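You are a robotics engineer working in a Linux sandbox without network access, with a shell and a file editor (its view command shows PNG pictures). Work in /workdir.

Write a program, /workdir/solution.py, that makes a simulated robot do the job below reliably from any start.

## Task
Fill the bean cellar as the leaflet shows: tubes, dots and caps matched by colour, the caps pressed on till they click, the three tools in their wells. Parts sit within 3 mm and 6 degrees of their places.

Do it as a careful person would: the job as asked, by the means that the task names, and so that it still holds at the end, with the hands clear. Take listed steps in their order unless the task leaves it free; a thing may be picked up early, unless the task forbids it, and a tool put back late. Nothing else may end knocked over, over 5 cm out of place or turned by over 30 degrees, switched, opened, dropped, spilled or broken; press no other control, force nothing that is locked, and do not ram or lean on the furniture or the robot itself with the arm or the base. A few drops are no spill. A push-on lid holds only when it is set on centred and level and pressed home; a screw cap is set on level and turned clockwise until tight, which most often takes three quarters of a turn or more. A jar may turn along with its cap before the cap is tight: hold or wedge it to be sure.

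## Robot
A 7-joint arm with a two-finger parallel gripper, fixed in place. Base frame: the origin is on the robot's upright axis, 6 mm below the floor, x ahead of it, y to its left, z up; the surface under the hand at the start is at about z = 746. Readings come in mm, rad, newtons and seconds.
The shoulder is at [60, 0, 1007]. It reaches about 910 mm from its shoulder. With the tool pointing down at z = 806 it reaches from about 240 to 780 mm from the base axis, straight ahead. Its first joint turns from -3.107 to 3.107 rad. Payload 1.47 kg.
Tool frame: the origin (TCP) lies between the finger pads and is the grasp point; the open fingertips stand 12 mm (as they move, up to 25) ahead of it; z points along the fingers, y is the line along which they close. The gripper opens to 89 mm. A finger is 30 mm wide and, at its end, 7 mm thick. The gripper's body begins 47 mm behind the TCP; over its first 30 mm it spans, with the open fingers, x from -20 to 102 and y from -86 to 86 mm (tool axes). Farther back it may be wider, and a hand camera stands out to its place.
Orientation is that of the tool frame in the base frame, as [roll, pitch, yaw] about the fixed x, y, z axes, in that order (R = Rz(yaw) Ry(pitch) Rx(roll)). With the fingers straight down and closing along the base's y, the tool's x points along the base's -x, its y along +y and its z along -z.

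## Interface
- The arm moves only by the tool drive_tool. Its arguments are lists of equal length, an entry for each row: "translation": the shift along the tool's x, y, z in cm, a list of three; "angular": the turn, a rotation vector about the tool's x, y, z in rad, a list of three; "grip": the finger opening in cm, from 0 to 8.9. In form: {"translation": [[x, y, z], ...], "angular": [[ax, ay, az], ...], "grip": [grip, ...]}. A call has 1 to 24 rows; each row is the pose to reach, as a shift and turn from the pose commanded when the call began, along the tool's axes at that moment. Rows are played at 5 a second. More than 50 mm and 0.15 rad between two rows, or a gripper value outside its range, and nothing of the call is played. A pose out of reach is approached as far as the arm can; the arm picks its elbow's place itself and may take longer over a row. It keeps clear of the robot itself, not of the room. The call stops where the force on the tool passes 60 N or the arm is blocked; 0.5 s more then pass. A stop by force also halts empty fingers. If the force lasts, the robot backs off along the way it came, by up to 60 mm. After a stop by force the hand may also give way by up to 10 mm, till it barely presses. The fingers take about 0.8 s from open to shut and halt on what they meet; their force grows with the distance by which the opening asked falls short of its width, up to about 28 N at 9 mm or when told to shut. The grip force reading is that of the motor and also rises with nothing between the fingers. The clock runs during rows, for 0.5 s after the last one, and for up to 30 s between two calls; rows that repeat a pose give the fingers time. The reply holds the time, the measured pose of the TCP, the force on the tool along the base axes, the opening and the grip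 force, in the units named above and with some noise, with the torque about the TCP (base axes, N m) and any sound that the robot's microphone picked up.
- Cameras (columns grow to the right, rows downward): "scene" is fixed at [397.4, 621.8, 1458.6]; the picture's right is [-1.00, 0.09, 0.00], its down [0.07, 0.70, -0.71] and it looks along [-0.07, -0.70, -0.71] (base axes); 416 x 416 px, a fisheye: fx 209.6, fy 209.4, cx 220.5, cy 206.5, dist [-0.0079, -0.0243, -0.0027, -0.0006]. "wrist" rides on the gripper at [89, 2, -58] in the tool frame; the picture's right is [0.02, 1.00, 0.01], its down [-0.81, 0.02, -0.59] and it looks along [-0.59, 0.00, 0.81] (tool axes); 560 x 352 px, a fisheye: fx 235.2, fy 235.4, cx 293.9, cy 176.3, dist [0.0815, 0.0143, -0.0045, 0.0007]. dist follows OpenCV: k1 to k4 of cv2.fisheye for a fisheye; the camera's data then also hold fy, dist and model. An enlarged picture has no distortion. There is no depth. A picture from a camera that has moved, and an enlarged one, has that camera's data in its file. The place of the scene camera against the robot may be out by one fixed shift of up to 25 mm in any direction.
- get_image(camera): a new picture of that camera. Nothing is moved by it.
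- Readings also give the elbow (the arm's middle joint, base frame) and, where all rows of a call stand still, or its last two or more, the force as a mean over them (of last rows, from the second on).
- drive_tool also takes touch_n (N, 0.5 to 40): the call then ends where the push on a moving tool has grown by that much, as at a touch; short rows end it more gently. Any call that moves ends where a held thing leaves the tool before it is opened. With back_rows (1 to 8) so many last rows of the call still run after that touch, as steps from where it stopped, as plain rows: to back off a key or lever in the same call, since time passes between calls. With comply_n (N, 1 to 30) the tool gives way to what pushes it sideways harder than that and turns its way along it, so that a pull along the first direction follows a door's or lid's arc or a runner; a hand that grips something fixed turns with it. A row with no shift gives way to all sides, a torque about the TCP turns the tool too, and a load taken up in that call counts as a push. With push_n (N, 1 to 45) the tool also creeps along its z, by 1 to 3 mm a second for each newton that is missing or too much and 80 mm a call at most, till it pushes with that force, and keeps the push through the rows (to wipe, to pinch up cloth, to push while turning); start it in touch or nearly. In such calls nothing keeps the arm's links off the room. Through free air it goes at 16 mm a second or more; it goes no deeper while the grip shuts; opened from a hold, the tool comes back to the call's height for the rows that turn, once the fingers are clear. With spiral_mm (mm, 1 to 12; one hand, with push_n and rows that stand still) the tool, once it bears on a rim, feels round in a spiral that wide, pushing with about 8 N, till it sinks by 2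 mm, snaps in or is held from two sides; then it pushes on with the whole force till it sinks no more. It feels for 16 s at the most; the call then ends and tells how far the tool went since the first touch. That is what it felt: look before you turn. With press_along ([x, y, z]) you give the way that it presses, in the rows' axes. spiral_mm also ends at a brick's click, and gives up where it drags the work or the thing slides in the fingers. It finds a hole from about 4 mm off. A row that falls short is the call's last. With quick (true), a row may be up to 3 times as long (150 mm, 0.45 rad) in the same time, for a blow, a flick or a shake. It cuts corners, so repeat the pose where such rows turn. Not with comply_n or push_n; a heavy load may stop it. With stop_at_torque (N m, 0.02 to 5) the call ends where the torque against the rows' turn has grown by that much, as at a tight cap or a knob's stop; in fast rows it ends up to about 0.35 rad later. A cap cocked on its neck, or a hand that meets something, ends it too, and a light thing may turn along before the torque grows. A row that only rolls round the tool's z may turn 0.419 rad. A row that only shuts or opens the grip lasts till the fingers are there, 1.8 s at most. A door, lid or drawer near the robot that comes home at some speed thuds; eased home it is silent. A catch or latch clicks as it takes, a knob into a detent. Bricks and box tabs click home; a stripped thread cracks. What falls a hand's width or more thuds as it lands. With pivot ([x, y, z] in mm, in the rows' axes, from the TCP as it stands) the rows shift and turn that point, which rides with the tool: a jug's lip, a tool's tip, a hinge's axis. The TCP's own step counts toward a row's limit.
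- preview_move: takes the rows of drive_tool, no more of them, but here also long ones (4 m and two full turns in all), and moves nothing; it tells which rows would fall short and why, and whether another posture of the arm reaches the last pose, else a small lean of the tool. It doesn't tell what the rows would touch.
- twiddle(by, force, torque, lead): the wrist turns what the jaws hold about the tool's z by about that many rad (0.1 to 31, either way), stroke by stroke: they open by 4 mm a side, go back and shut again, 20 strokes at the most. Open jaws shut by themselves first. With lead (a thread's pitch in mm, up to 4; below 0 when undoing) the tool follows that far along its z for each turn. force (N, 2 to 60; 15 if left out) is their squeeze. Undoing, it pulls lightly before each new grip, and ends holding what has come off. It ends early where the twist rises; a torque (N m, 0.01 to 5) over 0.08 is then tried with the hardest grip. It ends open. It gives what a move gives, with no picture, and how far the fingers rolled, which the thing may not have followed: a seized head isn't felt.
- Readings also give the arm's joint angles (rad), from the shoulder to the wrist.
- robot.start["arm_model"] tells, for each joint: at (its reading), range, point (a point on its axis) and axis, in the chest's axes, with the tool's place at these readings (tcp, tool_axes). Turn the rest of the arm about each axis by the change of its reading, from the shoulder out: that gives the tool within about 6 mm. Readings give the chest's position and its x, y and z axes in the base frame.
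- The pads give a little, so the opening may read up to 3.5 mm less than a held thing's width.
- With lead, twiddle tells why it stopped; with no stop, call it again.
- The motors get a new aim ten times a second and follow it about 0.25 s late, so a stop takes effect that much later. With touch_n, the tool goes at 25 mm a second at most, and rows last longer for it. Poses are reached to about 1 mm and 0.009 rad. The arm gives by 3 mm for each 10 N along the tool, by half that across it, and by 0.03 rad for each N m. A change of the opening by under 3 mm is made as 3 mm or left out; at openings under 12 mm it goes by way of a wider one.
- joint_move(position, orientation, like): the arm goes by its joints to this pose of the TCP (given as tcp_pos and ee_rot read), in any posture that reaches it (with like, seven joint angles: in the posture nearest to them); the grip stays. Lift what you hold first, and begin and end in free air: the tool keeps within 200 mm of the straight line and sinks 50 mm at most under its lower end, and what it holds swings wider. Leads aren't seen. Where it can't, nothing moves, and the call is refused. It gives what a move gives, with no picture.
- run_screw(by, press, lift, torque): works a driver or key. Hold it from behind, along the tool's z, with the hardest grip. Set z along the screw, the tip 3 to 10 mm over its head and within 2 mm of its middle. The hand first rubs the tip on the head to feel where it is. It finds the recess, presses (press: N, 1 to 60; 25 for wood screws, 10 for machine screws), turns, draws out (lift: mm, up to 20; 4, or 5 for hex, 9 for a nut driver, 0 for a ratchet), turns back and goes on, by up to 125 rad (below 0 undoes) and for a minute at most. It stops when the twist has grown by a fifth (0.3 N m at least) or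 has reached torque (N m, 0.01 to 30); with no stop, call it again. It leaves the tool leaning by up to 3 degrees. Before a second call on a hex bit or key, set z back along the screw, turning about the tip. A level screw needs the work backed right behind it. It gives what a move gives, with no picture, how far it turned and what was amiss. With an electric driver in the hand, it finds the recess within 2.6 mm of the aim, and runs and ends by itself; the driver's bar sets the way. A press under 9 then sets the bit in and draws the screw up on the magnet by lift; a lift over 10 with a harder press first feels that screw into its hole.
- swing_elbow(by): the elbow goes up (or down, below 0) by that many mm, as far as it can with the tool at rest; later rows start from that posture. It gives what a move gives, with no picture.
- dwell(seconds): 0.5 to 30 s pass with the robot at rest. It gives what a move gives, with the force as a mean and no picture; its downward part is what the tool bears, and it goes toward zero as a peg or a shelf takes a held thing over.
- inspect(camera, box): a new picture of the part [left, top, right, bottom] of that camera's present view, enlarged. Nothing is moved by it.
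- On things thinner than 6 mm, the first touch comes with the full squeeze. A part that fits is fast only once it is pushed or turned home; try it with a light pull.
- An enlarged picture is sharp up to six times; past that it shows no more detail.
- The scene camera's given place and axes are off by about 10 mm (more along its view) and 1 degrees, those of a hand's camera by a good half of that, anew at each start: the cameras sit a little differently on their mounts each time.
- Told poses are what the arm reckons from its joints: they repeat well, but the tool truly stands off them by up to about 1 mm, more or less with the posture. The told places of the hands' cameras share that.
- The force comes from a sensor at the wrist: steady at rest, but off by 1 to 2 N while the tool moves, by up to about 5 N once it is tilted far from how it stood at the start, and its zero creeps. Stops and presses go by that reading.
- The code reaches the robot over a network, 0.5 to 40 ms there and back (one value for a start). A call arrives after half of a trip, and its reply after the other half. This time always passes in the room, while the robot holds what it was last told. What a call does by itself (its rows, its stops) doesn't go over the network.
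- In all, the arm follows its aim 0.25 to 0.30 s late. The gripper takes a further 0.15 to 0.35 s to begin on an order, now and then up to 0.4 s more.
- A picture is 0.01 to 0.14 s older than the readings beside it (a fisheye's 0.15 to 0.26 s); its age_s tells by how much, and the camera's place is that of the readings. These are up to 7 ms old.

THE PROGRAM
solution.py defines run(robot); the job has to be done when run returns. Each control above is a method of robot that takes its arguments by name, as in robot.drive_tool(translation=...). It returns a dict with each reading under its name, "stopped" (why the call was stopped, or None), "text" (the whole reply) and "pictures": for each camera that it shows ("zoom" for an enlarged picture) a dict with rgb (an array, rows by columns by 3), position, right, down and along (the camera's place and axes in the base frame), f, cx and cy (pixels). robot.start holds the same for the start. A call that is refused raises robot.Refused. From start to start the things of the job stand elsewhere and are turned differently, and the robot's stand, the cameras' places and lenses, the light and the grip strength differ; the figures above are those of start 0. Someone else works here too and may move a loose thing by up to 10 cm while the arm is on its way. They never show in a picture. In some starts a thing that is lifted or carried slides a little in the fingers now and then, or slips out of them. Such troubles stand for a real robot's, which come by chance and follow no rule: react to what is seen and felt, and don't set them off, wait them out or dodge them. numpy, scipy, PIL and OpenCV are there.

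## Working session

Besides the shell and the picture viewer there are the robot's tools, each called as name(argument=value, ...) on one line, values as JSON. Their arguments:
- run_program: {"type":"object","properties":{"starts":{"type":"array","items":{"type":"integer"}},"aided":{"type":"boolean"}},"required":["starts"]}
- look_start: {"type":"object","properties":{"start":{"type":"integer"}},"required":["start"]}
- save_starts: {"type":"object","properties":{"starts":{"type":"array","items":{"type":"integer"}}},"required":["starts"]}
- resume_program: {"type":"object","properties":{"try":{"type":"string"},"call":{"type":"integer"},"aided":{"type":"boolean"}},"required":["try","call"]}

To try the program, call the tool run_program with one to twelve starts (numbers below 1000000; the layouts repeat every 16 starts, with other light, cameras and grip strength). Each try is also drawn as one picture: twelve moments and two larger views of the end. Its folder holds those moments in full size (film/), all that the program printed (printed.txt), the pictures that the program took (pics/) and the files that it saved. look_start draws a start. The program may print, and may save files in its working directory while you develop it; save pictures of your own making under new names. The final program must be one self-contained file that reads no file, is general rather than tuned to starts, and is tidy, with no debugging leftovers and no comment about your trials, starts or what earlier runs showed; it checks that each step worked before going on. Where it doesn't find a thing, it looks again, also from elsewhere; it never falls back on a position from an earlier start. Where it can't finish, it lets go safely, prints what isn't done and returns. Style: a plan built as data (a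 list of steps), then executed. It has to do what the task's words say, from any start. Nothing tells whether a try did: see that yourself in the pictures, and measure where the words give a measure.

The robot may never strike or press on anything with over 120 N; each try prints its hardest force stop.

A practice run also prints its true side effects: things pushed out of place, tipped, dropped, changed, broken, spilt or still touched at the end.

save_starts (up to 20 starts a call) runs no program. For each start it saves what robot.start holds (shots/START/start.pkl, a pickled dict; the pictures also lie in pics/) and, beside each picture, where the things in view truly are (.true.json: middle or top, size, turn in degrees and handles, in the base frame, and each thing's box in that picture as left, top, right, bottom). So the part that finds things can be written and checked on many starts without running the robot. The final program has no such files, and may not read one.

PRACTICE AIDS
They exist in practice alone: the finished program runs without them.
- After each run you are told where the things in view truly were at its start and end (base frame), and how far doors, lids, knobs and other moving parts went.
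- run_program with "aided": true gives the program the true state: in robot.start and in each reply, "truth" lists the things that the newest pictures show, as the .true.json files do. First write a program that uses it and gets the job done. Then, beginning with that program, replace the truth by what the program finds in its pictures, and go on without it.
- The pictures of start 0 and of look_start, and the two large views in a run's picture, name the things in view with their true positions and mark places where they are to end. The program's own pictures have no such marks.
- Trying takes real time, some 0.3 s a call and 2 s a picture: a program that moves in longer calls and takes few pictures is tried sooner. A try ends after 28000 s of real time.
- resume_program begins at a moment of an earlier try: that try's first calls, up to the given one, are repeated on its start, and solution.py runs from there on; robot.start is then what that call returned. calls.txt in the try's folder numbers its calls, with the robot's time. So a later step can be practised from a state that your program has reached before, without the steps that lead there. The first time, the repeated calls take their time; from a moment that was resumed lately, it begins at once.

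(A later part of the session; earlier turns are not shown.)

```bash
cd /workdir && cat src/d_shapes.py src/e_match.py src/f_fit.py
```

```text
# ---------------------------------------------------------------- the parts


@dataclass(frozen=True)
class Shape:
    """A round part at scale 1; heights count from its foot."""
    name: str
    profile: tuple      # (height, radius) from foot to top
    rings: tuple        # (height, radius) of the edges that run round it
    sides: tuple        # spans of height over which its flanks show
    paints: tuple       # (height, radius, look) of telling spots
    grip_from: float    # height that the fingertips reach down to
    grip_at: float      # height at which the pads bear
    grip_lying: float   # the same when it lies on its side
    lying_slope: float = 0.0
    tinted: tuple = ()  # (height, radius) of spots that have the part's own colour

    @property
    def height(self):
        return self.profile[-1][0]

    @property
    def width(self):
        return 2 * max(r for _, r in self.profile)

    def radius_at(self, height):
        return np.interp(height, *zip(*self.profile), left=-1, right=-1)


TUBE = Shape("tube", ((0, 15.0), (88, 15.0)),
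             rings=((40, 15.2), (64, 15.2), (87.7, 15.0), (88.2, 13.55)), sides=((14, 86),),
             paints=((52, 15, "vivid"), (76, 0, "dark")), grip_from=54, grip_at=71, grip_lying=60,
             tinted=((43, 15), (61, 15)))
CAP = Shape("cap", ((0, 17.9), (12, 17.9), (16.5, 16.25), (18, 0.1)),
            rings=((0.2, 17.9), (0, 15.6), (16.45, 16.22)), sides=((1, 12),),
            paints=((17, 10, "vivid"), (17, -10, "vivid")), grip_from=2.5, grip_at=8, grip_lying=8,
            tinted=((9, 8), (9, -8)))
FUNNEL = Shape("funnel", ((0, 9.5), (28, 9.5), (50, 25.0), (60, 25.0)),
               rings=((0, 9.5), (50, 25.0), (60, 25.0), (60.1, 24.2)), sides=((2, 27), (51, 59)),
               paints=((60, 10, "grey"), (60, -14, "grey")), grip_from=36, grip_at=55, grip_lying=55,
               lying_slope=0.3)
MISTER = Shape("mister", ((0, 10.0), (1.5, 11.0), (50, 11.0), (52.5, 9.0), (52.6, 7.5), (64, 7.5), (64.1, 5.4),
                          (73, 5.4), (74, 4.9)),
               rings=((1.5, 11.0), (50, 11.0), (64, 7.45), (74, 4.7)), sides=((3, 48), (65, 73)),
               paints=((32, 6, "pale"), (69, 0, "dark")), grip_from=34, grip_at=42, grip_lying=42)
BRUSH = Shape("brush", ((0, 7.0), (62, 7.0), (62.1, 7.4), (84, 9.7)),
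              rings=((0, 7.0), (50, 7.3), (62, 7.3), (84, 9.3)), sides=((2, 61), (64, 83)),
              paints=((80, 0, "dark"), (72, 3, "dark"), (45, 3, "warm")), grip_from=46, grip_at=80,
              grip_lying=50)


@dataclass(frozen=True, eq=False)
class Body:
    """A shape at a place; foot and axis may also hold many trial places."""
    shape: Shape
    scale: float
    foot: np.ndarray
    axis: np.ndarray = field(default_factory=UP.copy)
    hue: float = None

    def at(self, height):
        return self.foot + self.scale * height * self.axis

    @property
    def middle(self):
        return self.at(self.shape.height / 2)

    @property
    def lean(self):
        return angle_between(self.axis, UP)

    @property
    def frame(self):
        return swing(UP, unit(self.axis + 1e-6))

    def flipped(self):
        """End for end, with the coloured spots where they are."""
        pivot = np.mean([height for height, _ in self.shape.tinted] or self.shape.height / 2)
        return replace(self, foot=self.at(2 * pivot), axis=-self.axis)

    def resting(self, ground, axis):
        """With its middle over points on the ground, and touching that ground."""
        level = np.hypot(axis[0], axis[1])
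        lift = max(size * level - height * axis[2] for height, size in self.shape.profile)
        shift = self.scale * at_height(-self.shape.height / 2 * axis, lift)
        return replace(self, foot=ground + shift, axis=axis)

    def moved(self, axes, shift):
        return replace(self, foot=self.foot @ axes.T + shift, axis=self.axis @ axes.T)

    def pick(self, index):
        return replace(self, foot=self.foot[index], axis=np.broadcast_to(self.axis, self.foot.shape)[index])

    def skin(self):
        """Points all over the surface."""
        heights = np.linspace(0, self.shape.height, 2 + int(self.shape.height / 9))
        ring = heading(np.arange(16) * np.pi / 8) @ self.frame.T
        radii = np.maximum(self.shape.radius_at(heights), self.shape.radius_at(heights - 4))
        return (self.at(heights[:, None, None]) + self.scale * radii[:, None, None] * ring).reshape(-1, 3)

    def hides(self, eye, points, margin):
        """Whether the body, grown by a margin, stands between the points and the eye."""
        local = (sight_lines(eye, points) - self.foot) / self.scale
        height = local @ self.axis
        off_axis = np.sqrt(np.maximum(np.sum(local ** 2, -1) - height ** 2, 0))
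        solid = self.shape.radius_at(np.clip(height, 0, self.shape.height)) + margin
        return np.any((off_axis < solid) & (height > -margin) & (height < self.shape.height + margin), 1)

    def facing(self, eye):
        """Per place: foot, axis, the ways towards and past the eye, and the eye's distance and height."""
        foot = np.atleast_2d(self.foot)[:, None]
        axis = np.broadcast_to(self.axis, foot[:, 0].shape)[:, None]
        height = np.sum((eye - foot) * axis, -1, keepdims=True)
        across = eye - foot - height * axis
        distance = np.linalg.norm(across, axis=-1, keepdims=True) + 1e-6
        return foot, axis, across / distance, np.cross(axis, across / distance), distance, height

    def outline(self, eye, spacing):
        """Points and tangents of the edges, per place, about spacing mm apart."""
        height, size, angle, side, slope = outline_table(self.shape, spacing)
        foot, axis, towards, past, distance, eye_height = self.facing(eye)
        height, size = self.scale * height, self.scale * size
        grazing = np.arccos(np.clip((size + slope * (eye_height - height)) / distance, -1, 1))
        angle = np.where(side == 0, angle, side * grazing)
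        out = np.cos(angle) * towards + np.sin(angle) * past
        return foot + height * axis + size * out, np.where(side == 0, np.cross(axis, out), axis + slope * out)

    def paint_points(self, eye, height, size):
        foot, axis, towards, past, _, _ = self.facing(eye)
        angle = np.array([-0.6, 0.0, 0.6])[:, None]
        return foot + self.scale * (height * axis + size * (np.cos(angle) * towards + np.sin(angle) * past))


@functools.lru_cache(maxsize=None)
def outline_table(shape, spacing):
    """Columns of height, radius, angle, flank (-1, 1, or 0 on a ring) and slope for an outline."""
    rows = []
    for height, size in shape.rings:
        count = max(8, int(2 * np.pi * size / spacing))
        rows += [(height, size, 2 * np.pi * i / count, 0, 0) for i in range(count)]
    for low, high in shape.sides:
        slope = (shape.radius_at(high) - shape.radius_at(low)) / (high - low)
        for height in np.linspace(low, high, max(2, int((high - low) / (1.5 * spacing)))):
            rows += [(height, shape.radius_at(height), 0, side, slope) for side in (-1, 1)]
    return np.array(rows).T[..., None]


# ---------------------------------------------------------------- finding parts

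COLOURS = ("red", "orange", "yellow", "green", "blue", "purple")
COLOUR_WHEEL = (-3, 21, 46, 122, 218, 269, 357, 381)  # their angles, and once more round to orange


def hue_and_saturation(colours):
    """Hues count from 0 to 6 here, one for each step from a colour to the next."""
    converted = cv2.cvtColor(colours.astype(np.float32), cv2.COLOR_RGB2HSV)
    return np.interp(converted[..., 0], COLOUR_WHEEL, range(8)), converted[..., 1]


def hue_gap(a, b):
    return np.abs((a - b + 3) % 6 - 3)


def hue_of(sightings):
    """The prevailing hue at points in views."""
    colours = []
    for view, points in sightings:
        pixels = view.project(points)
        colours += list(sample(view.rgb.astype(np.float32), pixels)[view.shows(pixels)])
    if not colours:
        return np.nan
    (hue,), (saturation,) = hue_and_saturation(np.array([colours]))
    return hue[np.argmin(np.minimum(hue_gap(hue[:, None], hue), 0.8) @ saturation ** 2)]


def colour_names(hues):
    """Give each hue a different one of the colour names."""
    gaps = np.nan_to_num(hue_gap(np.array(hues)[:, None], np.arange(6)), nan=1.5)
    return [COLOURS[column] for column in linear_sum_assignment(np.minimum(gaps, 1.5) ** 2)[1]]


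def edge_field(view, blur):
    """The edges' direction at each pixel, as a doubled angle whose length nears 1 on a clear edge."""
    smooth = cv2.GaussianBlur(np.sqrt(view.rgb.astype(np.float32)), (0, 0), blur)
    dx, dy = (blur * cv2.Sobel(smooth, cv2.CV_32F, *order, scale=1 / 8) for order in ((1, 0), (0, 1)))
    xx, yy, xy = (dx * dx).sum(2), (dy * dy).sum(2), (dx * dy).sum(2)
    return np.dstack([xx - yy, 2 * xy]) / (xx + yy + 0.08)[..., None]


def paint_maps(view):
    """For each look that a spot can have, how well each pixel of a wide view has it (0 to 1)."""
    colour = cv2.GaussianBlur(view.rgb.astype(np.float32), (0, 0), 0.8) + 4
    around = cv2.medianBlur(np.ascontiguousarray(view.rgb), 71).astype(np.float32) + 4
    value = colour.max(2)
    saturation = 1 - colour.min(2) / value
    unlike = np.linalg.norm(unit(colour) - unit(around), axis=2)
    grey = ramp(saturation, 0.45, 0.25)
    return {"dark": ramp(value / around.max(2), 0.9, 0.6),
            "vivid": ramp(saturation, 0.2, 0.45) * ramp(unlike, 0.02, 0.12) * ramp(value, 25, 50),
            "grey": grey * ramp(unlike, 0.03, 0.12),
            "pale": grey * ramp(colour.min(2) / around.min(2), 0.7, 1.1),
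            "warm": ramp(1 - colour[..., 2] / colour[..., 0], 0.25, 0.5)}


def paint_score(view, maps, trials):
    """Per trial place: how well its telling spots match, and whether the view shows them."""
    score, shown = 1.0, True
    for height, size, look in trials.shape.paints:
        pixels = view.project(trials.paint_points(view.eye, height, size))
        score = score * sample(maps[look], pixels).mean(1)
        shown = shown & view.shows(pixels).all(1)
    return score ** (1 / len(trials.shape.paints)), shown


def tint_score(view, trials):
    """Per trial place: how well the part's own colour shows where it should (0 to 1)."""
    if trials.hue is None:
        return np.ones(len(np.atleast_2d(trials.foot)))
    points = np.concatenate([trials.paint_points(view.eye, *spot) for spot in trials.shape.tinted], 1)
    hue, saturation = hue_and_saturation(sample(view.rgb, view.project(points)))
    match = ramp(hue_gap(hue, trials.hue), 0.75, 0.45) * ramp(saturation, 0.1, 0.25)
    return ramp(match.mean(1), 0.0, 0.8)


def outline_score(view, edges, trials, spacing=6.0):
    """Per trial place: how well the picture's edges follow the outline (up to 1)."""
    points, tangents = trials.outline(view.eye, spacing)
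    *_, distance, height = trials.facing(view.eye)
    _, firsts, groups = np.unique(np.rint(np.arctan2(height, distance).ravel() / 0.1),
                                  return_index=True, return_inverse=True)
    seen = ~np.array([trials.pick(i).hides(view.eye, points[i], -0.3) for i in firsts])[groups]
    pixels = view.project(points)
    along = unit(view.project(points + 0.2 * tangents) - pixels)
    found = sample(edges, pixels)
    agree = (found[..., 0] * (along[..., 1] ** 2 - along[..., 0] ** 2)
             - found[..., 1] * 2 * along[..., 0] * along[..., 1])
    return np.sum(agree * seen * view.shows(pixels), 1) / seen.sum(1)


class Survey:
    """Several wide views of the table, searched together; known things are left out of them."""

    def __init__(self, views, known=()):
        self.layers = []
        for view in views:
            free = view.cover([body.skin() for body in known]) == 0
            maps = {look: free * values for look, values in paint_maps(view).items()}
            self.layers.append((view, maps, edge_field(view, 1.2)))

    def score(self, trials, outlines):
        total, weight = 0.0, 0.5
        for view, maps, edges in self.layers:
            score, shown = paint_score(view, maps, trials)
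            score = score * tint_score(view, trials)
            if outlines:
                score = score * outline_score(view, edges, trials)
            nearness = shown * np.minimum(1.0, (450 / np.linalg.norm(trials.foot - view.eye, axis=1)) ** 4)
            total, weight = total + score * nearness, weight + nearness
        return total / weight

    def search(self, trials, count):
        """The best-matching distinct places among the trials, as (score, body)."""
        likely = trials.pick(np.argsort(-self.score(trials, False))[:len(trials.foot) // 15 + 1])
        scores = self.score(likely, True)
        found = []
        while len(found) < count and scores.max() > 0:
            found.append((scores.max(), likely.pick(scores.argmax())))
            scores[np.linalg.norm((likely.middle - found[-1][1].middle)[:, :2], axis=1) < 26] = 0
        return found

    def polish(self, body, free):
        """Slide the body, or move it every way if it is free, till it matches best; gives (score, body)."""
        ticks = np.array([0, -1, 1])
        nudges = lattice(ticks, ticks, *((ticks, 3 * ticks, 3 * ticks) if free else ([0], [0], [0])))
        for size in (3, 3, 3, 1.5, 1.5, 0.8):
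            trials = nudged(body, body.frame, size * nudges)
            scores = self.score(trials, True)
            body = trials.pick(scores.argmax())
        return scores.max(), body

    def hue(self, body):
        height, size, _ = body.shape.paints[0]
        return hue_of([(view, body.paint_points(view.eye, height, size)[0]) for view, _, _ in self.layers])


def best_distinct(scored, count, apart):
    """The best of (score, body) pairs, leaving out those with both ends near a better one's."""
    kept = []
    for score, body in sorted(scored, key=lambda entry: -entry[0]):
        ends = np.array([[0], [body.shape.height]])
        if all(np.linalg.norm(body.at(ends) - other.at(ends), axis=1).max() > apart for _, other in kept):
            kept.append((score, body))
    return kept[:count]


# ---------------------------------------------------------------- measuring parts


def nudged(body, frame, by):
    """The body shifted by[:3] along the frame's axes and leant by[3:] (degrees) about its x and y."""
    by = np.asarray(by, float)
    axis = Rotation.from_rotvec(np.radians(by[..., 3:]) @ frame[:, :2].T).apply(body.axis)
    pivot = body.at(body.shape.grip_at) + by[..., :3] @ frame.T
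    return replace(body, foot=pivot - body.scale * body.shape.grip_at * axis, axis=axis)


def body_edges(view, body, others, span):
    """Edges near the body's outline; also the number of outline points that should show."""
    points, tangents = (part[0] for part in body.outline(view.eye, 1.2))
    outward = unit(np.cross(tangents, view.eye - points))
    pixels, step, offsets, colours = edge_profiles(view, points, outward, span)
    slope = ndimage.gaussian_filter1d(np.sqrt(colours), 4.5 / span, axis=1, order=1) * 30 / span
    offset, height = crest(np.linalg.norm(slope, axis=2) * np.exp(-(offsets / span) ** 2), offsets)
    seen = np.all((pixels > 3) & (pixels < view.size - 4), 1)
    seen &= ~body.hides(view.eye, points, -0.25) & ~fingers_hide(view, points)
    for other in others:
        seen &= ~other.hides(view.eye, points, 1.0)
    along = unit(view.project(points + 0.1 * tangents) - pixels)
    return Edges(pixels + step * offset[:, None], along[:, ::-1] * (1, -1), seen & (height > 0.7)), seen.sum()


def colour_weight(view, trials):
    return 0.4 + 0.6 * tint_score(view, trials)


def refine(view, body, frame, spread, start, others=()):
    """Fit a nudge of the body to the edges, each number kept near 0 within its spread.

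    Returns the fitted body and its match: the share of its outline that lies on an edge.
    """
    by = np.asarray(start, float)
    pixels_per_mm = view.focal[0] / np.linalg.norm(body.middle - view.eye)
    for span in (2.0, 1.2, 0.7):
        edges, expected = body_edges(view, nudged(body, frame, by), others, span)
        if edges.good.sum() < 20:
            return nudged(body, frame, by), 0.0

        def misfit(x):
            return edges.misfit(view, nudged(body, frame, x).outline(view.eye, 1.2)[0][0]) / pixels_per_mm

        def cost(x):
            error = misfit(x) / (0.2 * span)
            return np.concatenate([0.35 * np.sign(error) * np.sqrt(np.log1p(error ** 2)), x / spread])

        by = least_squares(cost, by, method="lm", diff_step=1e-4, max_nfev=90).x
    fitted = nudged(body, frame, by)
    return fitted, np.sum(np.abs(misfit(by)) < 0.3) / max(expected, 60) * colour_weight(view, fitted)[0]


def measure(view, body, frame, nudges, spread, others=()):
    """Try the nudges on the body, refine the best few and return the best fit with its share."""
    pixels_per_mm = view.focal[0] / np.linalg.norm(body.middle - view.eye)
    trials = nudged(body, frame, nudges)
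    scores = outline_score(view, edge_field(view, 0.6 * pixels_per_mm), trials, 3.5) * colour_weight(view, trials)
    fits = []
    for _ in range(3):
        start = nudges[scores.argmax()]
        scores[np.abs(nudges - start).max(1) < 2.5] = -1
        fits.append(refine(view, body, frame, spread, start + 1e-2, others))
    return max(fits, key=lambda fit: fit[1])


def locate(view, guess, others):
    """Measure a part that is within a few mm of the guess, and upright if the guess is."""
    if guess.lean < 0.02:
        ticks = np.arange(-6, 6.1, 1.5)
        nudges, lean = lattice(ticks, ticks, (-4, 0, 4), [0], [0]), 0.3
    else:
        ticks = np.arange(-4.5, 4.6, 1.5)
        nudges, lean = lattice(ticks, ticks, ticks, (-5, 0, 5), (-5, 0, 5)), 10
    return measure(view, guess, guess.frame, nudges, np.array([10, 10, 10, lean, lean]), others)


def stand(view, body, z, others):
    """The body measured again, given that it stands upright at this height."""
    sight = body.middle - view.eye
    guess = replace(body, foot=at_height(body.middle + sight * (z - body.foot[2]) / min(sight[2], -50), z), axis=UP)
    return refine(view, guess, np.eye(3), np.array([10, 10, 0.05, 0.1, 0.1]), np.full(5, 0.01), others)[0]
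```

```bash
cd /workdir && cat src/g_arm.py src/h_grasp.py
```

```text
# ---------------------------------------------------------------- the arm

FULL_OPENING = 89.0
MAX_ROWS = 24


class Trouble(Exception):
    """A step did not go as planned."""


def within_reach(position, axes):
    """Whether the wrist, 247 mm behind the TCP and 76 mm to its side, is in the arm's range."""
    flange = position - 247.0 * axes[:, 2] - SHOULDER
    along = flange @ axes[:, 2]
    stretch = np.hypot(along, np.linalg.norm(flange - along * axes[:, 2]) - 76.0)
    roll = wrap(np.arctan2(axes[1, 1], axes[0, 1]) + np.pi / 2 - azimuth(position))
    return 190.0 < stretch < 632.0 and abs(roll) < 2.65


class Arm:
    """Moves in the base frame, and pictures from the hand's camera."""

    def __init__(self, robot):
        self.robot = robot
        self.opening = FULL_OPENING
        self.held = None    # the part in the fingers, in the tool's axes
        self.clicked = False
        self.fix = np.zeros(6)
        self.read(robot.start)
        self.lens = robot.start["pictures"]["wrist"]
        view = View(self.lens)
        self.camera_place = (view.eye - self.position) @ self.axes
        self.camera_axes = self.axes.T @ view.axes

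    def read(self, reply, commanded=None):
        """Take in a reply.  Rows count from the commanded pose, so that is tracked as the aim."""
        self.position = np.array(reply["tcp_pos"], float)
        self.axes = Rotation.from_euler("xyz", reply["ee_rot"]).as_matrix()
        self.width = reply["grip_width"]
        self.force = np.array(reply["contact_force"], float)
        self.joints = reply["joint angles"]
        self.clicked |= bool(re.search("heard:.*(snap|click)", reply["text"]))
        if commanded is None:
            self.aim, self.aim_axes, self.aim_readings = self.position, self.axes, 1
        else:
            moved = np.linalg.norm(commanded[0] - self.aim) > 3 and np.linalg.norm(commanded[0] - self.position) < 2
            self.aim_readings = min(self.aim_readings + moved, 5)
            gain = moved / self.aim_readings
            error = Rotation.from_matrix(self.axes @ commanded[1].T).as_rotvec()
            self.aim = commanded[0] + gain * (self.position - commanded[0])
            self.aim_axes = turn(gain * error) @ commanded[1]
        if self.held and self.width < self.opening + 2:
            self.held = None
            raise Trouble("it slipped out of the fingers")

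    def in_hand(self):
        return self.held.moved(self.axes, self.position)

    def hold(self, body):
        self.held = body.moved(self.axes.T, -self.position @ self.axes)

    def play(self, poses, **options):
        """Run through the poses; tells whether the last one was reached without a stop."""
        for first in range(0, len(poses), MAX_ROWS):
            rows = poses[first:first + MAX_ROWS]
            reply = self.robot.drive_tool(
                translation=[((p - self.aim) @ self.aim_axes / 10).tolist() for p, _ in rows],
                angular=[Rotation.from_matrix(self.aim_axes.T @ a).as_rotvec().tolist() for _, a in rows],
                grip=[float(self.opening) / 10] * len(rows), **options)
            arrived = not reply["stopped"] and "out of reach" not in reply["text"]
            self.read(reply, rows[-1] if arrived and "push_n" not in options else None)
            if not arrived:
                return False
        return True

    def line(self, position, axes=None, step=30.0, rest=0, **options):
        """Go straight, at most step mm a row, and stay there for rest more rows."""
        rotvec = Rotation.from_matrix((self.aim_axes if axes is None else axes) @ self.aim_axes.T).as_rotvec()
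        count = int(np.ceil(max(np.linalg.norm(position - self.aim) / step, np.linalg.norm(rotvec) / 0.1, 1)))
        poses = [(self.aim + share * (position - self.aim), turn(share * rotvec) @ self.aim_axes)
                 for share in np.arange(1, count + 1) / count]
        return self.play(poses + poses[-1:] * rest, **options)

    def feel_to(self, position, axes=None, rest=2):
        """Go straight and slowly to a pose, on a way that should be free."""
        self.line(position, axes, step=5.0, rest=rest, touch_n=5)
        if np.linalg.norm(self.position - position) > 3:
            raise Trouble("something was in the way")

    def rise(self, z, **options):
        return self.aim[2] >= z or self.line(at_height(self.aim, z), **options)

    def travel(self, position, axes, rest=2):
        """Go round the shoulder, rolling the wrist the way that its range allows."""
        def coordinates(place, frame):
            roll, pitch, yaw = Rotation.from_matrix(frame).as_euler("xyz")
            return np.array([azimuth(place), radius(place), place[2],
                             roll % (2 * np.pi), pitch, wrap(yaw - azimuth(place))])

        start = coordinates(self.aim, self.aim_axes)
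        change = coordinates(position, axes) - start
        length = np.linalg.norm([change[0] * max(start[1], radius(position)), *change[1:3]])
        rolling = np.hypot(abs(change[0] + change[5]) + abs(change[3]), change[4])
        count = int(np.ceil(max(length / 42, rolling / 0.13, 1)))
        shares = np.cumsum([0.3, 0.7] + [1.0] * (count - 1) + [0.7, 0.3]) / (count + 1)
        poses = [(polar(*c[:3]), Rotation.from_euler("xyz", [c[3], c[4], c[5] + c[0]]).as_matrix())
                 for c in start + shares[:, None] * change]
        return self.play(poses + poses[-1:] * rest)

    def unwind(self, position, axes):
        """Go to a high pose by the joints, with the elbow up and the wrist rolled the short way."""
        angles = Rotation.from_matrix(axes).as_euler("xyz")
        like = [azimuth(position), 0.0, 0.0, 1.8, 0.0, 1.3, -wrap(angles[2] - azimuth(position))]
        self.read(self.robot.joint_move(position=position.tolist(), orientation=angles.tolist(),
                                        like=[float(angle) for angle in like]))

    def set_opening(self, opening):
        self.opening = np.clip(opening, 0.0, FULL_OPENING)
        self.play([(self.aim, self.aim_axes)] * 2)

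    def eye_at(self, position, axes):
        return position + axes @ self.camera_place

    def facing_pose(self, target, axes, distance):
        """The tool's pose that has the target at this distance, in the free part of the picture."""
        return target - axes @ (distance * self.camera_axes @ (0.0, -0.15, 0.99) + self.camera_place), axes

    def snapshot(self):
        return self.view_of(self.robot.get_image(camera="wrist")["pictures"]["wrist"])

    def close_up(self, points):
        """An enlarged picture of the part of the view that holds these points."""
        right, down, along = (self.axes @ self.camera_axes).T
        view = View({**self.lens, "position": self.eye_at(self.position, self.axes),
                     "right": right, "down": down, "along": along}, self.fix)
        pixels = view.project(points)
        low = np.clip(pixels.min(0) - 10, 0, view.size - 40)
        high = np.clip(pixels.max(0) + 10, low + 40, view.size)
        box = [int(value) for value in (*low, *high)]
        return self.view_of(self.robot.inspect(camera="wrist", box=box)["pictures"]["zoom"])

    def view_of(self, picture):
        hand = (self.position, self.axes, self.width)
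        fingers = box_corners(hand_boxes(self.width)[[0, 1, 2, 4, 5, 6]]) @ self.axes.T + self.position
        return View({**picture, "hand": hand, "covered": View(picture, self.fix).cover(fingers)}, self.fix)


# ---------------------------------------------------------------- grasps

CARRY_HEIGHT = 230.0    # of the TCP over the table
LEAN_LIMIT = 0.3        # a part that leans less than this stands, upright or on its head
UPRIGHT_TILTS = (0.0, 0.1, -0.15, 0.2, 0.3, 0.4, 0.5, 0.6, 0.7)
LYING_TILTS = (-0.4, -0.25, 0.0, 0.3, 0.6, 0.8, 0.95)
INVERTED_TILTS = (1.0, 0.85, -0.4, -0.25)
ROLLS = np.arange(-2.4, 2.41, 0.15)


@dataclass(frozen=True, eq=False)
class Grasp:
    """How to take a part."""
    axes: np.ndarray    # of the tool
    offset: np.ndarray  # of the TCP from the part's foot
    width: float        # of the part between the pads
    opening: float      # of the fingers on their way to it
    cost: float

    def held(self, body):
        """The part in the tool's axes."""
        return replace(body, foot=-self.offset @ self.axes, axis=body.axis @ self.axes)


def upright_grasp(body, yaw, tilt):
    axes = body.frame @ tool_axes(yaw, tilt)
    width = body.scale * body.shape.width
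    tips = body.scale * body.shape.grip_from
    aside = np.clip((body.scale * body.shape.grip_at - tips) * np.sin(tilt), -8, 8)
    if body.shape is CAP:
        aside = np.clip(40 * tilt, -6, 6)
    tips += (15 - abs(aside)) * abs(np.sin(tilt))
    return axes, tips * body.axis - axes @ (-aside, 0.0, fingertip_reach(width)), width


def fallen_grasp(body, height, axes):
    """The pads' lower corners go past the axis at this height, as far as the ground allows."""
    width = 2 * body.scale * body.shape.radius_at(height + np.array([-4, 0, 4])).max()
    steep, aslant = -axes[2, 2], axes[2, 0]
    depth = body.at(height)[2] - body.skin()[:, 2].min() - 2.5
    bite = np.clip(depth / (steep + abs(aslant)), 3, 10)
    aside = (15 - bite) * np.clip(aslant / 0.25, -1, 1)
    return axes, body.at(height) - body.foot - axes @ (-aside, 0.0, fingertip_reach(width) - bite), width


def grasps(body):
    """The ways to take a part as it stands or lies, the plainest first."""
    bearing = azimuth(body.foot)
    if body.lean < LEAN_LIMIT:
        ways = [(upright_grasp(body, bearing + roll, tilt), abs(roll) + 30 * abs(tilt))
                for roll in ROLLS for tilt in UPRIGHT_TILTS]
    elif body.lean > np.pi - LEAN_LIMIT:
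        height, frame = min(14, body.shape.height / 3), swing(UP, -body.axis)
        ways = [(fallen_grasp(body, height, frame @ tool_axes(bearing + roll, tilt)), 3 * abs(roll) + 8 * rank)
                for roll in ROLLS for rank, tilt in enumerate(INVERTED_TILTS)]
    else:
        along = np.arctan2(body.axis[1], body.axis[0])
        ways = [(fallen_grasp(body, body.shape.grip_lying, tool_axes(yaw, tilt)), 10 * abs(tilt))
                for yaw in (along, along + np.pi) for tilt in LYING_TILTS]
    return sorted((Grasp(axes, offset, width, width + 2 * gap, cost + 1.5 * (7 - gap))
                   for (axes, offset, width), cost in ways for gap in (7.0, 4.0)), key=lambda grasp: grasp.cost)


def upright_tilt(held):
    """The tool's tilt at which a held part stands upright."""
    return np.arctan2(held.axis[0], -held.axis[2])


class Surroundings:
    """What the hand has to keep clear of: the table with its boards, and points on things."""

    def __init__(self, table_z, points):
        self.table_z, self.points = table_z, points

    def room(self, position, axes, opening):
        """The hand's least distance from anything, on its straight way down to a pose."""
        boxes = hand_boxes(opening)
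        corners = box_corners(boxes) @ axes.T + position
        low, high = corners.min((0, 1)) - 10, corners.max((0, 1)) + 10
        near = self.points[np.all((self.points > low) & (self.points < high), 1)]
        local = (near - position - np.array([0, 15, 30, 50])[:, None, None] * UP) @ axes
        return box_distance(local, boxes).min(initial=corners[8:, :, 2].min() - self.table_z - 5)

    def cost(self, position, axes, opening):
        """How awkward a pose is; endless where it is out of reach or the hand would hit something."""
        if not all(within_reach(at_height(position, z), axes) for z in (position[2], self.table_z + CARRY_HEIGHT)):
            return np.inf
        room = self.room(position, axes, opening)
        return 5 * max(0, 4 - room) + max(0, 10 - room) if room > -4 else np.inf
```

```bash
cd /workdir && cat src/i_job.py
```

```text
# ---------------------------------------------------------------- the plan


@dataclass(frozen=True)
class Step:
    """Put one part in its place: by the dot of its colour, or in a well."""
    shape: Shape
    colour: str = None
    well: int = None

    def __str__(self):
        return f"{self.colour} {self.shape.name}" if self.colour else self.shape.name


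PLAN = ([Step(TUBE, colour) for colour in COLOURS] + [Step(CAP, colour) for colour in COLOURS]
        + [Step(FUNNEL, well=0), Step(MISTER, well=1), Step(BRUSH, well=2)])
MAX_ATTEMPTS = 8

WELL_DEPTH = 28.0       # at scale 1, as the next two
CAP_OVERLAP = 12.0
RESTING_HEIGHTS = (0.0, 5.0, 16.0, 40.0)  # on the table, in a board's well, on a board, on the block
CLEAR_HEIGHT = 122.0    # over the table; no part reaches this high
SURVEY_HEIGHT = 315.0   # of the TCP
SURVEY_POSES = ((-0.8, 440), (-0.5, 600), (-0.25, 440), (0.0, 560), (0.3, 440), (0.55, 600), (0.85, 440))
DOWNWARD_TILT = 0.57    # of the tool, for the camera to look down
PRESS_FORCE = 47.0


# ---------------------------------------------------------------- knowing where things are


class Scene:
    """What is known of the table, and the looks that keep it up to date."""

    def __init__(self, arm):
        self.arm = arm
        self.block = None
        self.holes = {}     # colour -> its hole in the block's drawing
        self.bodies = {}    # step -> its part, where that is known to stand
        self.hues = dict(zip(COLOURS, range(6)))  # colour -> its hue in this light

    def height(self, over_table):
        return (self.block.table_z if self.block else ROUGH_TABLE_Z) + over_table

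    def others(self, *steps):
        return [body for step, body in self.bodies.items() if step not in steps]

    def hiders(self, *steps):
        return self.others(*steps) + ([self.arm.in_hand()] if self.arm.held else [])

    def surroundings(self, *steps):
        top = self.block.point(lattice(np.linspace(-140, 140, 36), np.linspace(-57.5, 57.5, 12)))
        return Surroundings(self.height(0), np.vstack([top] + [body.skin() for body in self.others(*steps)]))

    def seat(self, step):
        """The part of a step as it is to end."""
        scale = self.block.scale
        foot = self.block.point(self.holes[step.colour] if step.colour else WELLS[step.well])
        lift = TUBE.height - CAP_OVERLAP if step.shape is CAP else 0.0
        return Body(step.shape, scale, foot + scale * (lift - WELL_DEPTH) * UP, hue=self.hues.get(step.colour))

    def seated(self, step):
        """Whether the part is in its place; a cap may still have to be pressed down."""
        if step not in self.bodies or self.bodies[step].lean > 0.1:
            return False
        error = self.bodies[step].middle - self.seat(step).middle
        return np.hypot(*error[:2]) < 3 and -3 < error[2] < (9 if step.shape is CAP else 3)

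    # -- getting about

    def go(self, position, axes):
        """Travel at height; the arm's posture is set anew where it has wound itself up."""
        arm = self.arm
        arm.rise(self.height(CARRY_HEIGHT))
        if abs(arm.joints[2]) > (2.2 if arm.held else 1.3) or not arm.travel(position, axes):
            arm.rise(self.height(SURVEY_HEIGHT))
            arm.unwind(polar(azimuth(position), 480, self.height(SURVEY_HEIGHT)), axes)
            if not arm.travel(position, axes):
                raise Trouble("the arm did not get there")

    def go_over(self, position, axes):
        """Travel above everything and come down to a pose that is clear of it all."""
        self.go(at_height(position, max(self.height(CARRY_HEIGHT), position[2])), axes)
        if self.arm.aim[2] > position[2] + 3 and not self.arm.line(position, rest=2):
            raise Trouble("the way down was blocked")

    def face(self, point, distance):
        """Turn the camera on a point, from above where the arm reaches that far."""
        for tilt in (DOWNWARD_TILT, 0.3, 0.8, 1.0, 0.0, 1.2):
            position, axes = self.arm.facing_pose(point, tool_axes(azimuth(point), tilt), distance)
            position = at_height(position, max(position[2], self.height(CLEAR_HEIGHT + 35)))
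            if within_reach(position, axes) and radius(position) < 680:
                return self.go_over(position, axes)
        raise Trouble("it is out of sight")

    # -- the block

    def find_block(self):
        arm = self.arm
        bearing = azimuth(arm.position)
        block = spot_block(View(arm.lens), at_height(arm.position, self.height(40)), 560)
        arm.rise(self.height(330))
        arm.unwind(polar(bearing, 460, self.height(340)), tool_axes(bearing, 0.3))
        bearings = sorted(np.arange(-1.8, 1.9, 0.45), key=lambda angle: abs(angle - bearing))
        while True:
            if block:
                self.face(block.top, 300)
                view = arm.close_up(block.rim())
                block = spot_block(view, block.top, 220)
                if block and fit_block(view, block, OPENINGS, (0, 1, 3, 4), (4, 2))[2] > 0.6:
                    return block, view
            if not bearings:
                raise Trouble("the block was not found")
            bearing = bearings.pop(0)
            self.go(polar(bearing, 480, self.height(340)), tool_axes(bearing, DOWNWARD_TILT))
            block = spot_block(arm.snapshot(), at_height(arm.position, self.height(40)), 450)

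    def study_block(self):
        """Look at the block from many sides, which also tells how the camera sits on the hand."""
        arm = self.arm
        block, view = self.find_block()
        views = [view]
        for roll, tilt, distance, along in ((1.4, 0.0, 280, -30), (2.4, 0.0, 190, 50), (0.5, 0.0, 190, -50),
                                            (-1.0, 0.0, 190, 50), (-2.4, 0.0, 190, -50), (-1.4, 0.5, 300, 0)):
            axes = tool_axes(azimuth(block.top) + roll, tilt)
            pose = arm.facing_pose(block.point((along, 0)), axes, distance)
            if within_reach(*pose) and arm.travel(*pose):
                views.append(arm.close_up(block.rim()))
        sightings = []
        for view in views:
            seen = spot_block(view, block.top, 220)
            if seen:
                sightings.append((view.picture, fit_block(view, seen, OPENINGS, (0, 1, 3, 4), (4, 2))[1]))
        fix, block, _ = calibrate(sightings, block)
        sightings = [(v.picture, block_edges(View(v.picture, fix), block, OPENINGS, 1.5)) for v in views]
        fix, block, misfit = calibrate(sightings, block)
        if misfit > 1.0 or len(views) < 4:
            raise Trouble("the views of the block do not agree")
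        arm.fix, self.block = fix, block
        views = [View(view.picture, fix) for view in views]
        hues = [hue_of([(view, block.point(dot[None])) for view in views]) for dot in DOTS]
        self.holes = dict(zip(colour_names(hues), HOLES))

    def shift_block(self, block):
        """Note the block's new place; what sits in it has gone along."""
        axes = turn((block.yaw - self.block.yaw) * UP)
        for step in filter(self.seated, PLAN):
            self.bodies[step] = self.bodies[step].moved(axes, block.top - axes @ self.block.top)
        self.block = block

    def follow_block(self, view, guess=None):
        """Measure the block anew by the dots and holes that show; tells whether that worked."""
        guess, hiders = guess or self.block, self.hiders()
        marks = [i for i, mark in enumerate(guess.point(MARKS)[:, None])
                 if view.shows(view.project(mark))[0] and not any(b.hides(view.eye, mark, 3.0)[0] for b in hiders)]
        if len(marks) < 2:
            return False
        free = (0, 1, 3) if np.ptp(MARKS[marks, 0]) > 120 else (0, 1)
        block, _, share = fit_block(view, guess, marks, free, (4, 2, 1.2))
        if share > 0.6:
            self.shift_block(block)
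        return share > 0.6

    def refind_block(self):
        for distance in (330, 400):
            self.face(self.block.top, distance)
            if self.follow_block(self.arm.close_up(self.block.rim())):
                return
            guess = spot_block(self.arm.snapshot(), self.block.top, 300)
            if guess and self.follow_block(self.arm.close_up(guess.rim()), replace(guess, scale=self.block.scale)):
                return
        raise Trouble("the block is not where it was")

    # -- the parts

    def scan(self, stations, height):
        """A survey from (bearing, distance) stations."""
        views = []
        for bearing, distance in stations:
            self.go(polar(bearing, np.clip(distance, 340, 620), self.height(height)), tool_axes(bearing, DOWNWARD_TILT))
            views.append(self.arm.snapshot())
        return Survey(views, self.others())

    def scan_table(self, aside=0.0):
        """A survey of all that is within reach, and points on the table there."""
        middle = azimuth(self.block.top)
        ground = lattice(np.arange(-900, 1000, 5), np.arange(-900, 900, 5), [self.height(0)])
        inside = (np.abs(radius(ground.T) - 560) < 320) & (np.abs(wrap(azimuth(ground.T) - middle)) < 1.3)
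        stations = [(middle + (1 + aside) * offset + aside, distance) for offset, distance in SURVEY_POSES]
        return self.scan(stations, SURVEY_HEIGHT), ground[inside]

    def scan_round(self, point):
        """A closer survey round a point, and points on the table there."""
        bearing, distance = azimuth(point), np.clip(radius(point) - 40, 400, 600)
        stations = [(bearing + aside / distance, distance + out) for aside, out in ((-120, 20), (0, -90), (120, 20))]
        offsets = lattice(np.arange(-200, 201, 5), np.arange(-200, 201, 5), [0])
        ground = at_height(point, self.height(0)) + offsets[np.linalg.norm(offsets, axis=1) < 200]
        return self.scan(stations, CARRY_HEIGHT), ground

    def survey(self):
        survey, ground = self.scan_table()
        for shape in (CAP, FUNNEL, TUBE, MISTER, BRUSH):
            steps = [step for step in PLAN if step.shape is shape]
            trials = Body(shape, self.block.scale, ground + (16 if shape is CAP else 2.5) * UP)
            polished = [survey.polish(body, False) for _, body in survey.search(trials, len(steps) + 2)]
            found = [body for _, body in best_distinct(polished, len(steps), 20)]
            hues = [survey.hue(body) for body in found]
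            if shape.tinted and found:
                steps = [Step(shape, colour) for colour in colour_names(hues)]
            for step, body, hue in zip(steps, found, hues):
                if shape is CAP and hue_gap(hue, self.hues[step.colour]) < 0.7:
                    self.hues[step.colour] = hue
                self.bodies[step] = replace(body, hue=self.hues.get(step.colour))

    def examine(self, step, guesses, view=None):
        """Measure a part close up, near one of the guesses; tells whether it is there."""
        view = view or self.arm.close_up(np.vstack([guess.skin() for guess in guesses]))
        hiders = self.hiders(step) + [self.block]
        body, match = max((locate(view, guess, hiders) for guess in guesses), key=lambda fit: fit[1])
        if match < 0.5:
            self.bodies.pop(step, None)
            return False
        self.bodies[step] = body
        levels = [self.seat(step).foot[2]] if self.seated(step) else self.height(body.scale * np.array(RESTING_HEIGHTS))
        level = min(levels, key=lambda z: abs(z - body.foot[2]))
        if body.lean < 0.05 and abs(level - body.foot[2]) < 3:
            self.bodies[step] = stand(view, body, level, hiders)
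        return True

    def sight(self, step):
        if not self.examine(step, [self.bodies[step]]):
            raise Trouble("it is no longer where it was")
        return self.bodies[step]

    def candidates(self, step, survey, ground):
        """Where a stray part may be, standing, lying or leaning; the likeliest first."""
        model = self.seat(step)
        slope = step.shape.lying_slope
        axes = [UP, -UP, *(np.cos(slope) * heading(np.arange(24) * np.pi / 12) + np.sin(slope) * UP)]
        found = []
        for axis, level in itertools.product(axes, (0, 16, 40)):
            found += survey.search(model.resting(ground + model.scale * level * UP, axis), 2)
        found += survey.search(replace(model, foot=np.array([self.seat(other).foot for other in PLAN])), 1)
        polished = [survey.polish(body, True) for _, body in best_distinct(found, 16, 14)]
        return [body for score, body in best_distinct(polished, 3, 20) if score > 0.1]

    def seek(self, step):
        """Look for a stray part: first round the hand, then all over the table."""
        self.arm.rise(self.height(CARRY_HEIGHT))
        for scan in (lambda: self.scan_round(self.arm.position), self.scan_table, lambda: self.scan_table(0.15)):
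            for body in self.candidates(step, *scan()):
                self.face(body.middle, 250)
                if self.examine(step, [body, body.flipped()]):
                    return
        raise Trouble("it was not found")


# ---------------------------------------------------------------- doing the job


class Job:
    def __init__(self, robot):
        self.arm = Arm(robot)
        self.scene = Scene(self.arm)
        self.done = []
        self.origin = None  # the pose at which the held part was taken
        self.tried = collections.defaultdict(list)  # step -> poses at which it was tried to take its part

    # -- taking a part

    def choose_pose(self, step, point, held_point, tilt, opening):
        """The cost and the tool's axes of the best way to bring a point of the held part to a point."""
        surroundings = self.scene.surroundings(step, Step(TUBE, step.colour))
        options = []
        for yaw in self.scene.block.yaw + np.arange(12) * np.pi / 6:
            axes = tool_axes(yaw, tilt)
            position = point - axes @ held_point
            roll = abs(wrap(yaw - azimuth(position)))
            options.append((surroundings.cost(position, axes, opening) + roll + 4 * max(0, roll - 2.2), axes))
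        return min(options, key=lambda option: option[0])

    def choose_grasp(self, step):
        body, seat, surroundings = self.scene.bodies[step], self.scene.seat(step), self.scene.surroundings(step)
        placing, best, best_cost = {}, None, np.inf
        for grasp in grasps(body):
            if grasp.cost + min(placing.values(), default=0) >= best_cost:
                break
            held, position = grasp.held(body), body.foot + grasp.offset
            tilt = round(upright_tilt(held), 2)
            if tilt not in placing:
                if body.lean > np.pi - LEAN_LIMIT:
                    placing[tilt] = 0.0
                elif -1.0 < tilt < 1.35:
                    placing[tilt] = min(self.choose_pose(step, seat.foot, held.foot, tilt, grasp.width + 10)[0], 150)
                else:
                    placing[tilt] = 200.0
            repeats = sum(np.linalg.norm(place - position) < 25 and axes[:, 0] @ grasp.axes[:, 0] > 0.8
                          for place, axes in self.tried[step])
            cost = grasp.cost + placing[tilt] + surroundings.cost(position, grasp.axes, grasp.opening) + 25 * repeats
            if cost < best_cost:
                best, best_cost = grasp, cost
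        if best is None:
            raise Trouble("there is no way to take it")
        return best

    def reach_for(self, step, grasp):
        """Bring the open fingers round a part, looking at it on the way and once more there."""
        arm, scene = self.arm, self.scene
        body = scene.bodies[step]
        position = body.foot + grasp.offset
        lowest = (box_corners(hand_boxes(grasp.opening)) @ grasp.axes.T + position)[..., 2].min()
        near = body.skin()[:, 2].max() + 12 - lowest
        far = max(scene.height(CLEAR_HEIGHT) - lowest, near)
        arm.rise(scene.height(CARRY_HEIGHT))
        arm.opening = grasp.opening
        scene.go_over(position + far * UP, grasp.axes)
        arm.feel_to(scene.sight(step).foot + grasp.offset + near * UP)
        body = scene.sight(step) if far > near + 30 else scene.bodies[step]
        arm.feel_to(body.foot + grasp.offset)
        if np.linalg.norm(scene.sight(step).middle - body.middle) > 3.5:
            raise Trouble("it has shifted")

    def take(self, step):
        arm, scene = self.arm, self.scene
        grasp = self.choose_grasp(step)
        self.tried[step].append((scene.bodies[step].foot + grasp.offset, grasp.axes))
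        self.reach_for(step, grasp)
        body = scene.bodies.pop(step)
        arm.set_opening(grasp.width - 12)
        if abs(arm.width - grasp.width + 1) > 4:
            arm.set_opening(grasp.opening)
            raise Trouble("the fingers did not close on it")
        self.origin, arm.clicked = (arm.position, arm.axes), False
        arm.hold(body)
        arm.held = replace(arm.held, foot=arm.held.foot * (1, 0, 1), axis=unit(arm.held.axis * (1, 0, 1)))
        arm.line(arm.aim + 20 * UP, step=7.0)

    def gauge_held(self, view):
        """Measure how the part sits in the fingers, where it may have slid or swivelled."""
        arm, body = self.arm, self.arm.in_hand()
        across = unit(np.cross(body.axis, arm.axes[:, 1]))
        frame = np.column_stack([across, np.cross(body.axis, across), body.axis])
        kept, kept_match = refine(view, body, frame, np.array([0.5, 0.5, 0.15, 1.0, 1.5]), np.full(5, 0.01))
        nudges = lattice(np.arange(-9, 9.1, 1.5), [0], np.arange(-21, 9.1, 1.5), [0], np.arange(-24, 24.1, 2))
        slid, slid_match = measure(view, body, frame, nudges, np.array([5, 0.5, 10, 1.0, 10]))
        if max(kept_match, slid_match) < 0.35:
            raise Trouble("it does not show in the fingers")
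        arm.hold(slid if slid_match > kept_match + 0.06 else kept)

    # -- setting a part down

    def pose_for(self, foot, axes):
        """The pose near these axes at which the held part stands upright on a point."""
        axes = swing(axes @ self.arm.held.axis, UP) @ axes
        return foot - axes @ self.arm.held.foot, axes

    def mouth(self, step):
        """Where the part's foot is as it starts to go in or on."""
        if step.shape is CAP:
            return self.scene.bodies[Step(TUBE, step.colour)].at(TUBE.height)
        return self.scene.seat(step).at(WELL_DEPTH)

    def depth(self, step):
        return self.mouth(step)[2] - self.arm.in_hand().foot[2]

    def carry(self, step):
        """Bring the part upright to just over its place."""
        arm, scene = self.arm, self.scene
        for _ in range(3):
            tilt = upright_tilt(arm.held)
            cost, axes = self.choose_pose(step, scene.seat(step).foot, arm.held.foot, tilt, arm.width + 10)
            if not np.isfinite(cost):
                raise Trouble("there is no room for the hand at its place")
            position, axes = self.pose_for(self.mouth(step), axes)
            scene.go(at_height(position, scene.height(CARRY_HEIGHT)), axes)
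            self.gauge_held(arm.close_up(arm.in_hand().skin()))
            if tilt > -0.35 and not scene.follow_block(arm.close_up(scene.block.rim())):
                scene.refind_block()
                scene.go(at_height(self.pose_for(self.mouth(step), axes)[0], scene.height(CARRY_HEIGHT)), axes)
            if abs(upright_tilt(arm.held) - tilt) < 0.1:
                break
        arm.line(*self.pose_for(at_height(self.mouth(step), scene.height(CLEAR_HEIGHT + 8)), axes))
        arm.feel_to(*self.pose_for(self.mouth(step) + 8 * UP, axes))

    def line_up(self, step):
        """Measure the part and its place in one picture."""
        arm, scene = self.arm, self.scene
        around = at_height(self.mouth(step), scene.block.top[2]) + 55 * heading(np.arange(8) * np.pi / 4)
        view = arm.close_up(np.vstack([arm.in_hand().skin(), around]))
        self.gauge_held(view)
        if step.shape is not CAP:
            scene.follow_block(view)
            return
        tube = Step(TUBE, step.colour)
        if not (scene.examine(tube, [scene.seat(tube)], view) and scene.seated(tube)):
            self.done.remove(tube)
            raise Trouble("its tube is not in place")

    def enter(self, step):
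        """Tap at the mouth, and in a small ring round it, till the part goes in."""
        arm = self.arm
        ring = heading(np.arctan2(arm.axes[1, 0], arm.axes[0, 0]) + np.array([3, 2, 4, 1, 5, 0]) * np.pi / 3)
        for count, offset in enumerate([np.zeros(3), *(0.8 * ring)]):
            if count % 3 == 0:
                self.line_up(step)
            arm.line(*self.pose_for(self.mouth(step) + offset + 2 * UP, arm.aim_axes))
            arm.line(arm.aim - 7 * UP, step=0.8, touch_n=5 if step.shape is CAP else 2.5)
            if self.depth(step) > 3:
                return
            arm.line(arm.aim + 2.5 * UP, rest=2)
        arm.line(*self.pose_for(self.mouth(step), arm.aim_axes))
        arm.play([(arm.aim, arm.aim_axes)] * 3, push_n=8, spiral_mm=4, press_along=(-UP @ arm.aim_axes).tolist())
        if self.depth(step) < 3:
            raise Trouble("it did not go in")

    def let_go(self):
        """Open the fingers a little and lift them clear."""
        arm = self.arm
        top = arm.in_hand().skin()[:, 2].max()
        arm.held = None
        arm.set_opening(arm.width + 10)
        arm.rise(max(top + 55, self.scene.height(160)), step=15.0, rest=2)

    def place(self, step):
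        arm, scene = self.arm, self.scene
        self.carry(step)
        self.enter(step)
        rest = arm.in_hand().foot[2] - scene.seat(step).foot[2]
        arm.line(arm.aim - (rest + 6) * UP, step=1.5, touch_n=8 if step.shape is CAP else 4)
        self.let_go()
        scene.examine(step, [scene.seat(step)])

    def set_down(self, position, axes):
        """Lower the held part from over a pose till it bears on something, and leave it there."""
        arm, scene = self.arm, self.scene
        scene.go(at_height(position, scene.height(CARRY_HEIGHT)), axes)
        if arm.line(position + 8 * UP, step=5.0, touch_n=3):
            arm.line(position - 25 * UP, step=1.0, touch_n=2)
        self.let_go()

    def lay_down(self, step):
        """Put a part that stood on its head on its side, from where it can be taken the right way."""
        held = self.arm.held
        ground = held.moved(self.origin[1], self.origin[0]).at(held.shape.height)
        slope = held.shape.lying_slope
        middle = held.resting(ground, np.array([np.cos(slope), 0, np.sin(slope)])).middle
        tilt = upright_tilt(held) - np.sign(upright_tilt(held)) * (np.pi / 2 - slope / 2)
        _, axes = self.choose_pose(step, middle, held.middle, tilt, self.arm.width + 10)
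        self.set_down(middle - axes @ held.middle, axes)

    def press(self, step):
        """Press a cap with the shut fingers, harder and harder till it clicks."""
        arm = self.arm
        top = self.scene.bodies[step].at(CAP.height) + fingertip_reach(0.0) * UP
        axes = swing(arm.aim_axes[:, 2], -UP) @ arm.aim_axes
        if np.linalg.norm(arm.position - top) > 60 or angle_between(arm.axes[:, 2], -UP) > 0.3:
            axes = tool_axes(azimuth(top))
            self.scene.go_over(top + 30 * UP, axes)
        arm.line(top + 15 * UP, axes)
        arm.set_opening(0.0)
        if arm.line(top - 8 * UP, step=2.0, touch_n=4):
            raise Trouble("the fingers did not meet the cap")
        spot = arm.position
        while not arm.clicked and arm.force[2] < PRESS_FORCE and spot[2] - arm.aim[2] < 45:
            easing = at_height(spot - arm.position + 0.3 * arm.force, 0.0)
            if not arm.line(arm.aim + easing - (5 if arm.force[2] < 36 else 2.5) * UP, step=2.5):
                break
        arm.line(spot)
        arm.rise(top[2] + 40)
        if not arm.clicked:
            raise Trouble("it did not click")

    # -- the steps

    def perform(self, step):
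        """One attempt at a step, from wherever its part now is."""
        arm, scene = self.arm, self.scene
        if not arm.held and step not in scene.bodies:
            scene.seek(step)
        if not arm.held and not scene.seated(step):
            self.take(step)
        if arm.held and abs(upright_tilt(arm.held)) > np.pi / 2:
            self.lay_down(step)
            return
        if arm.held:
            self.place(step)
        if not scene.seated(step):
            raise Trouble("it does not sit in its place")
        if step.shape is CAP and not arm.clicked:
            self.press(step)
        self.done.append(step)

    def remaining(self):
        return [step for step in PLAN if step not in self.done]

    def work(self):
        attempts = collections.Counter()
        while self.remaining():
            step = self.remaining()[0]
            attempts[step] += 1
            if attempts[step] > MAX_ATTEMPTS:
                return
            try:
                if not self.scene.block:
                    self.scene.study_block()
                    self.scene.survey()
                if self.arm.held and (self.arm.held.shape is not step.shape or attempts[step] % 3 == 0):
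                    self.set_down(*self.origin)
                self.perform(step)
            except (Trouble, self.arm.robot.Refused) as trouble:
                print(f"{step}, attempt {attempts[step]}: {trouble}")

    def withdraw(self):
        """Put down what is still held and lift the hand clear."""
        try:
            if self.arm.held:
                self.set_down(*self.origin)
            self.arm.rise(self.scene.height(CARRY_HEIGHT + 40))
        except (Trouble, self.arm.robot.Refused) as trouble:
            print(f"While withdrawing: {trouble}")


def run(robot):
    job = Job(robot)
    job.work()
    job.withdraw()
    left = job.remaining()
    print("Not done: " + ", ".join(map(str, left)) if left else "The bean cellar is filled.")
```

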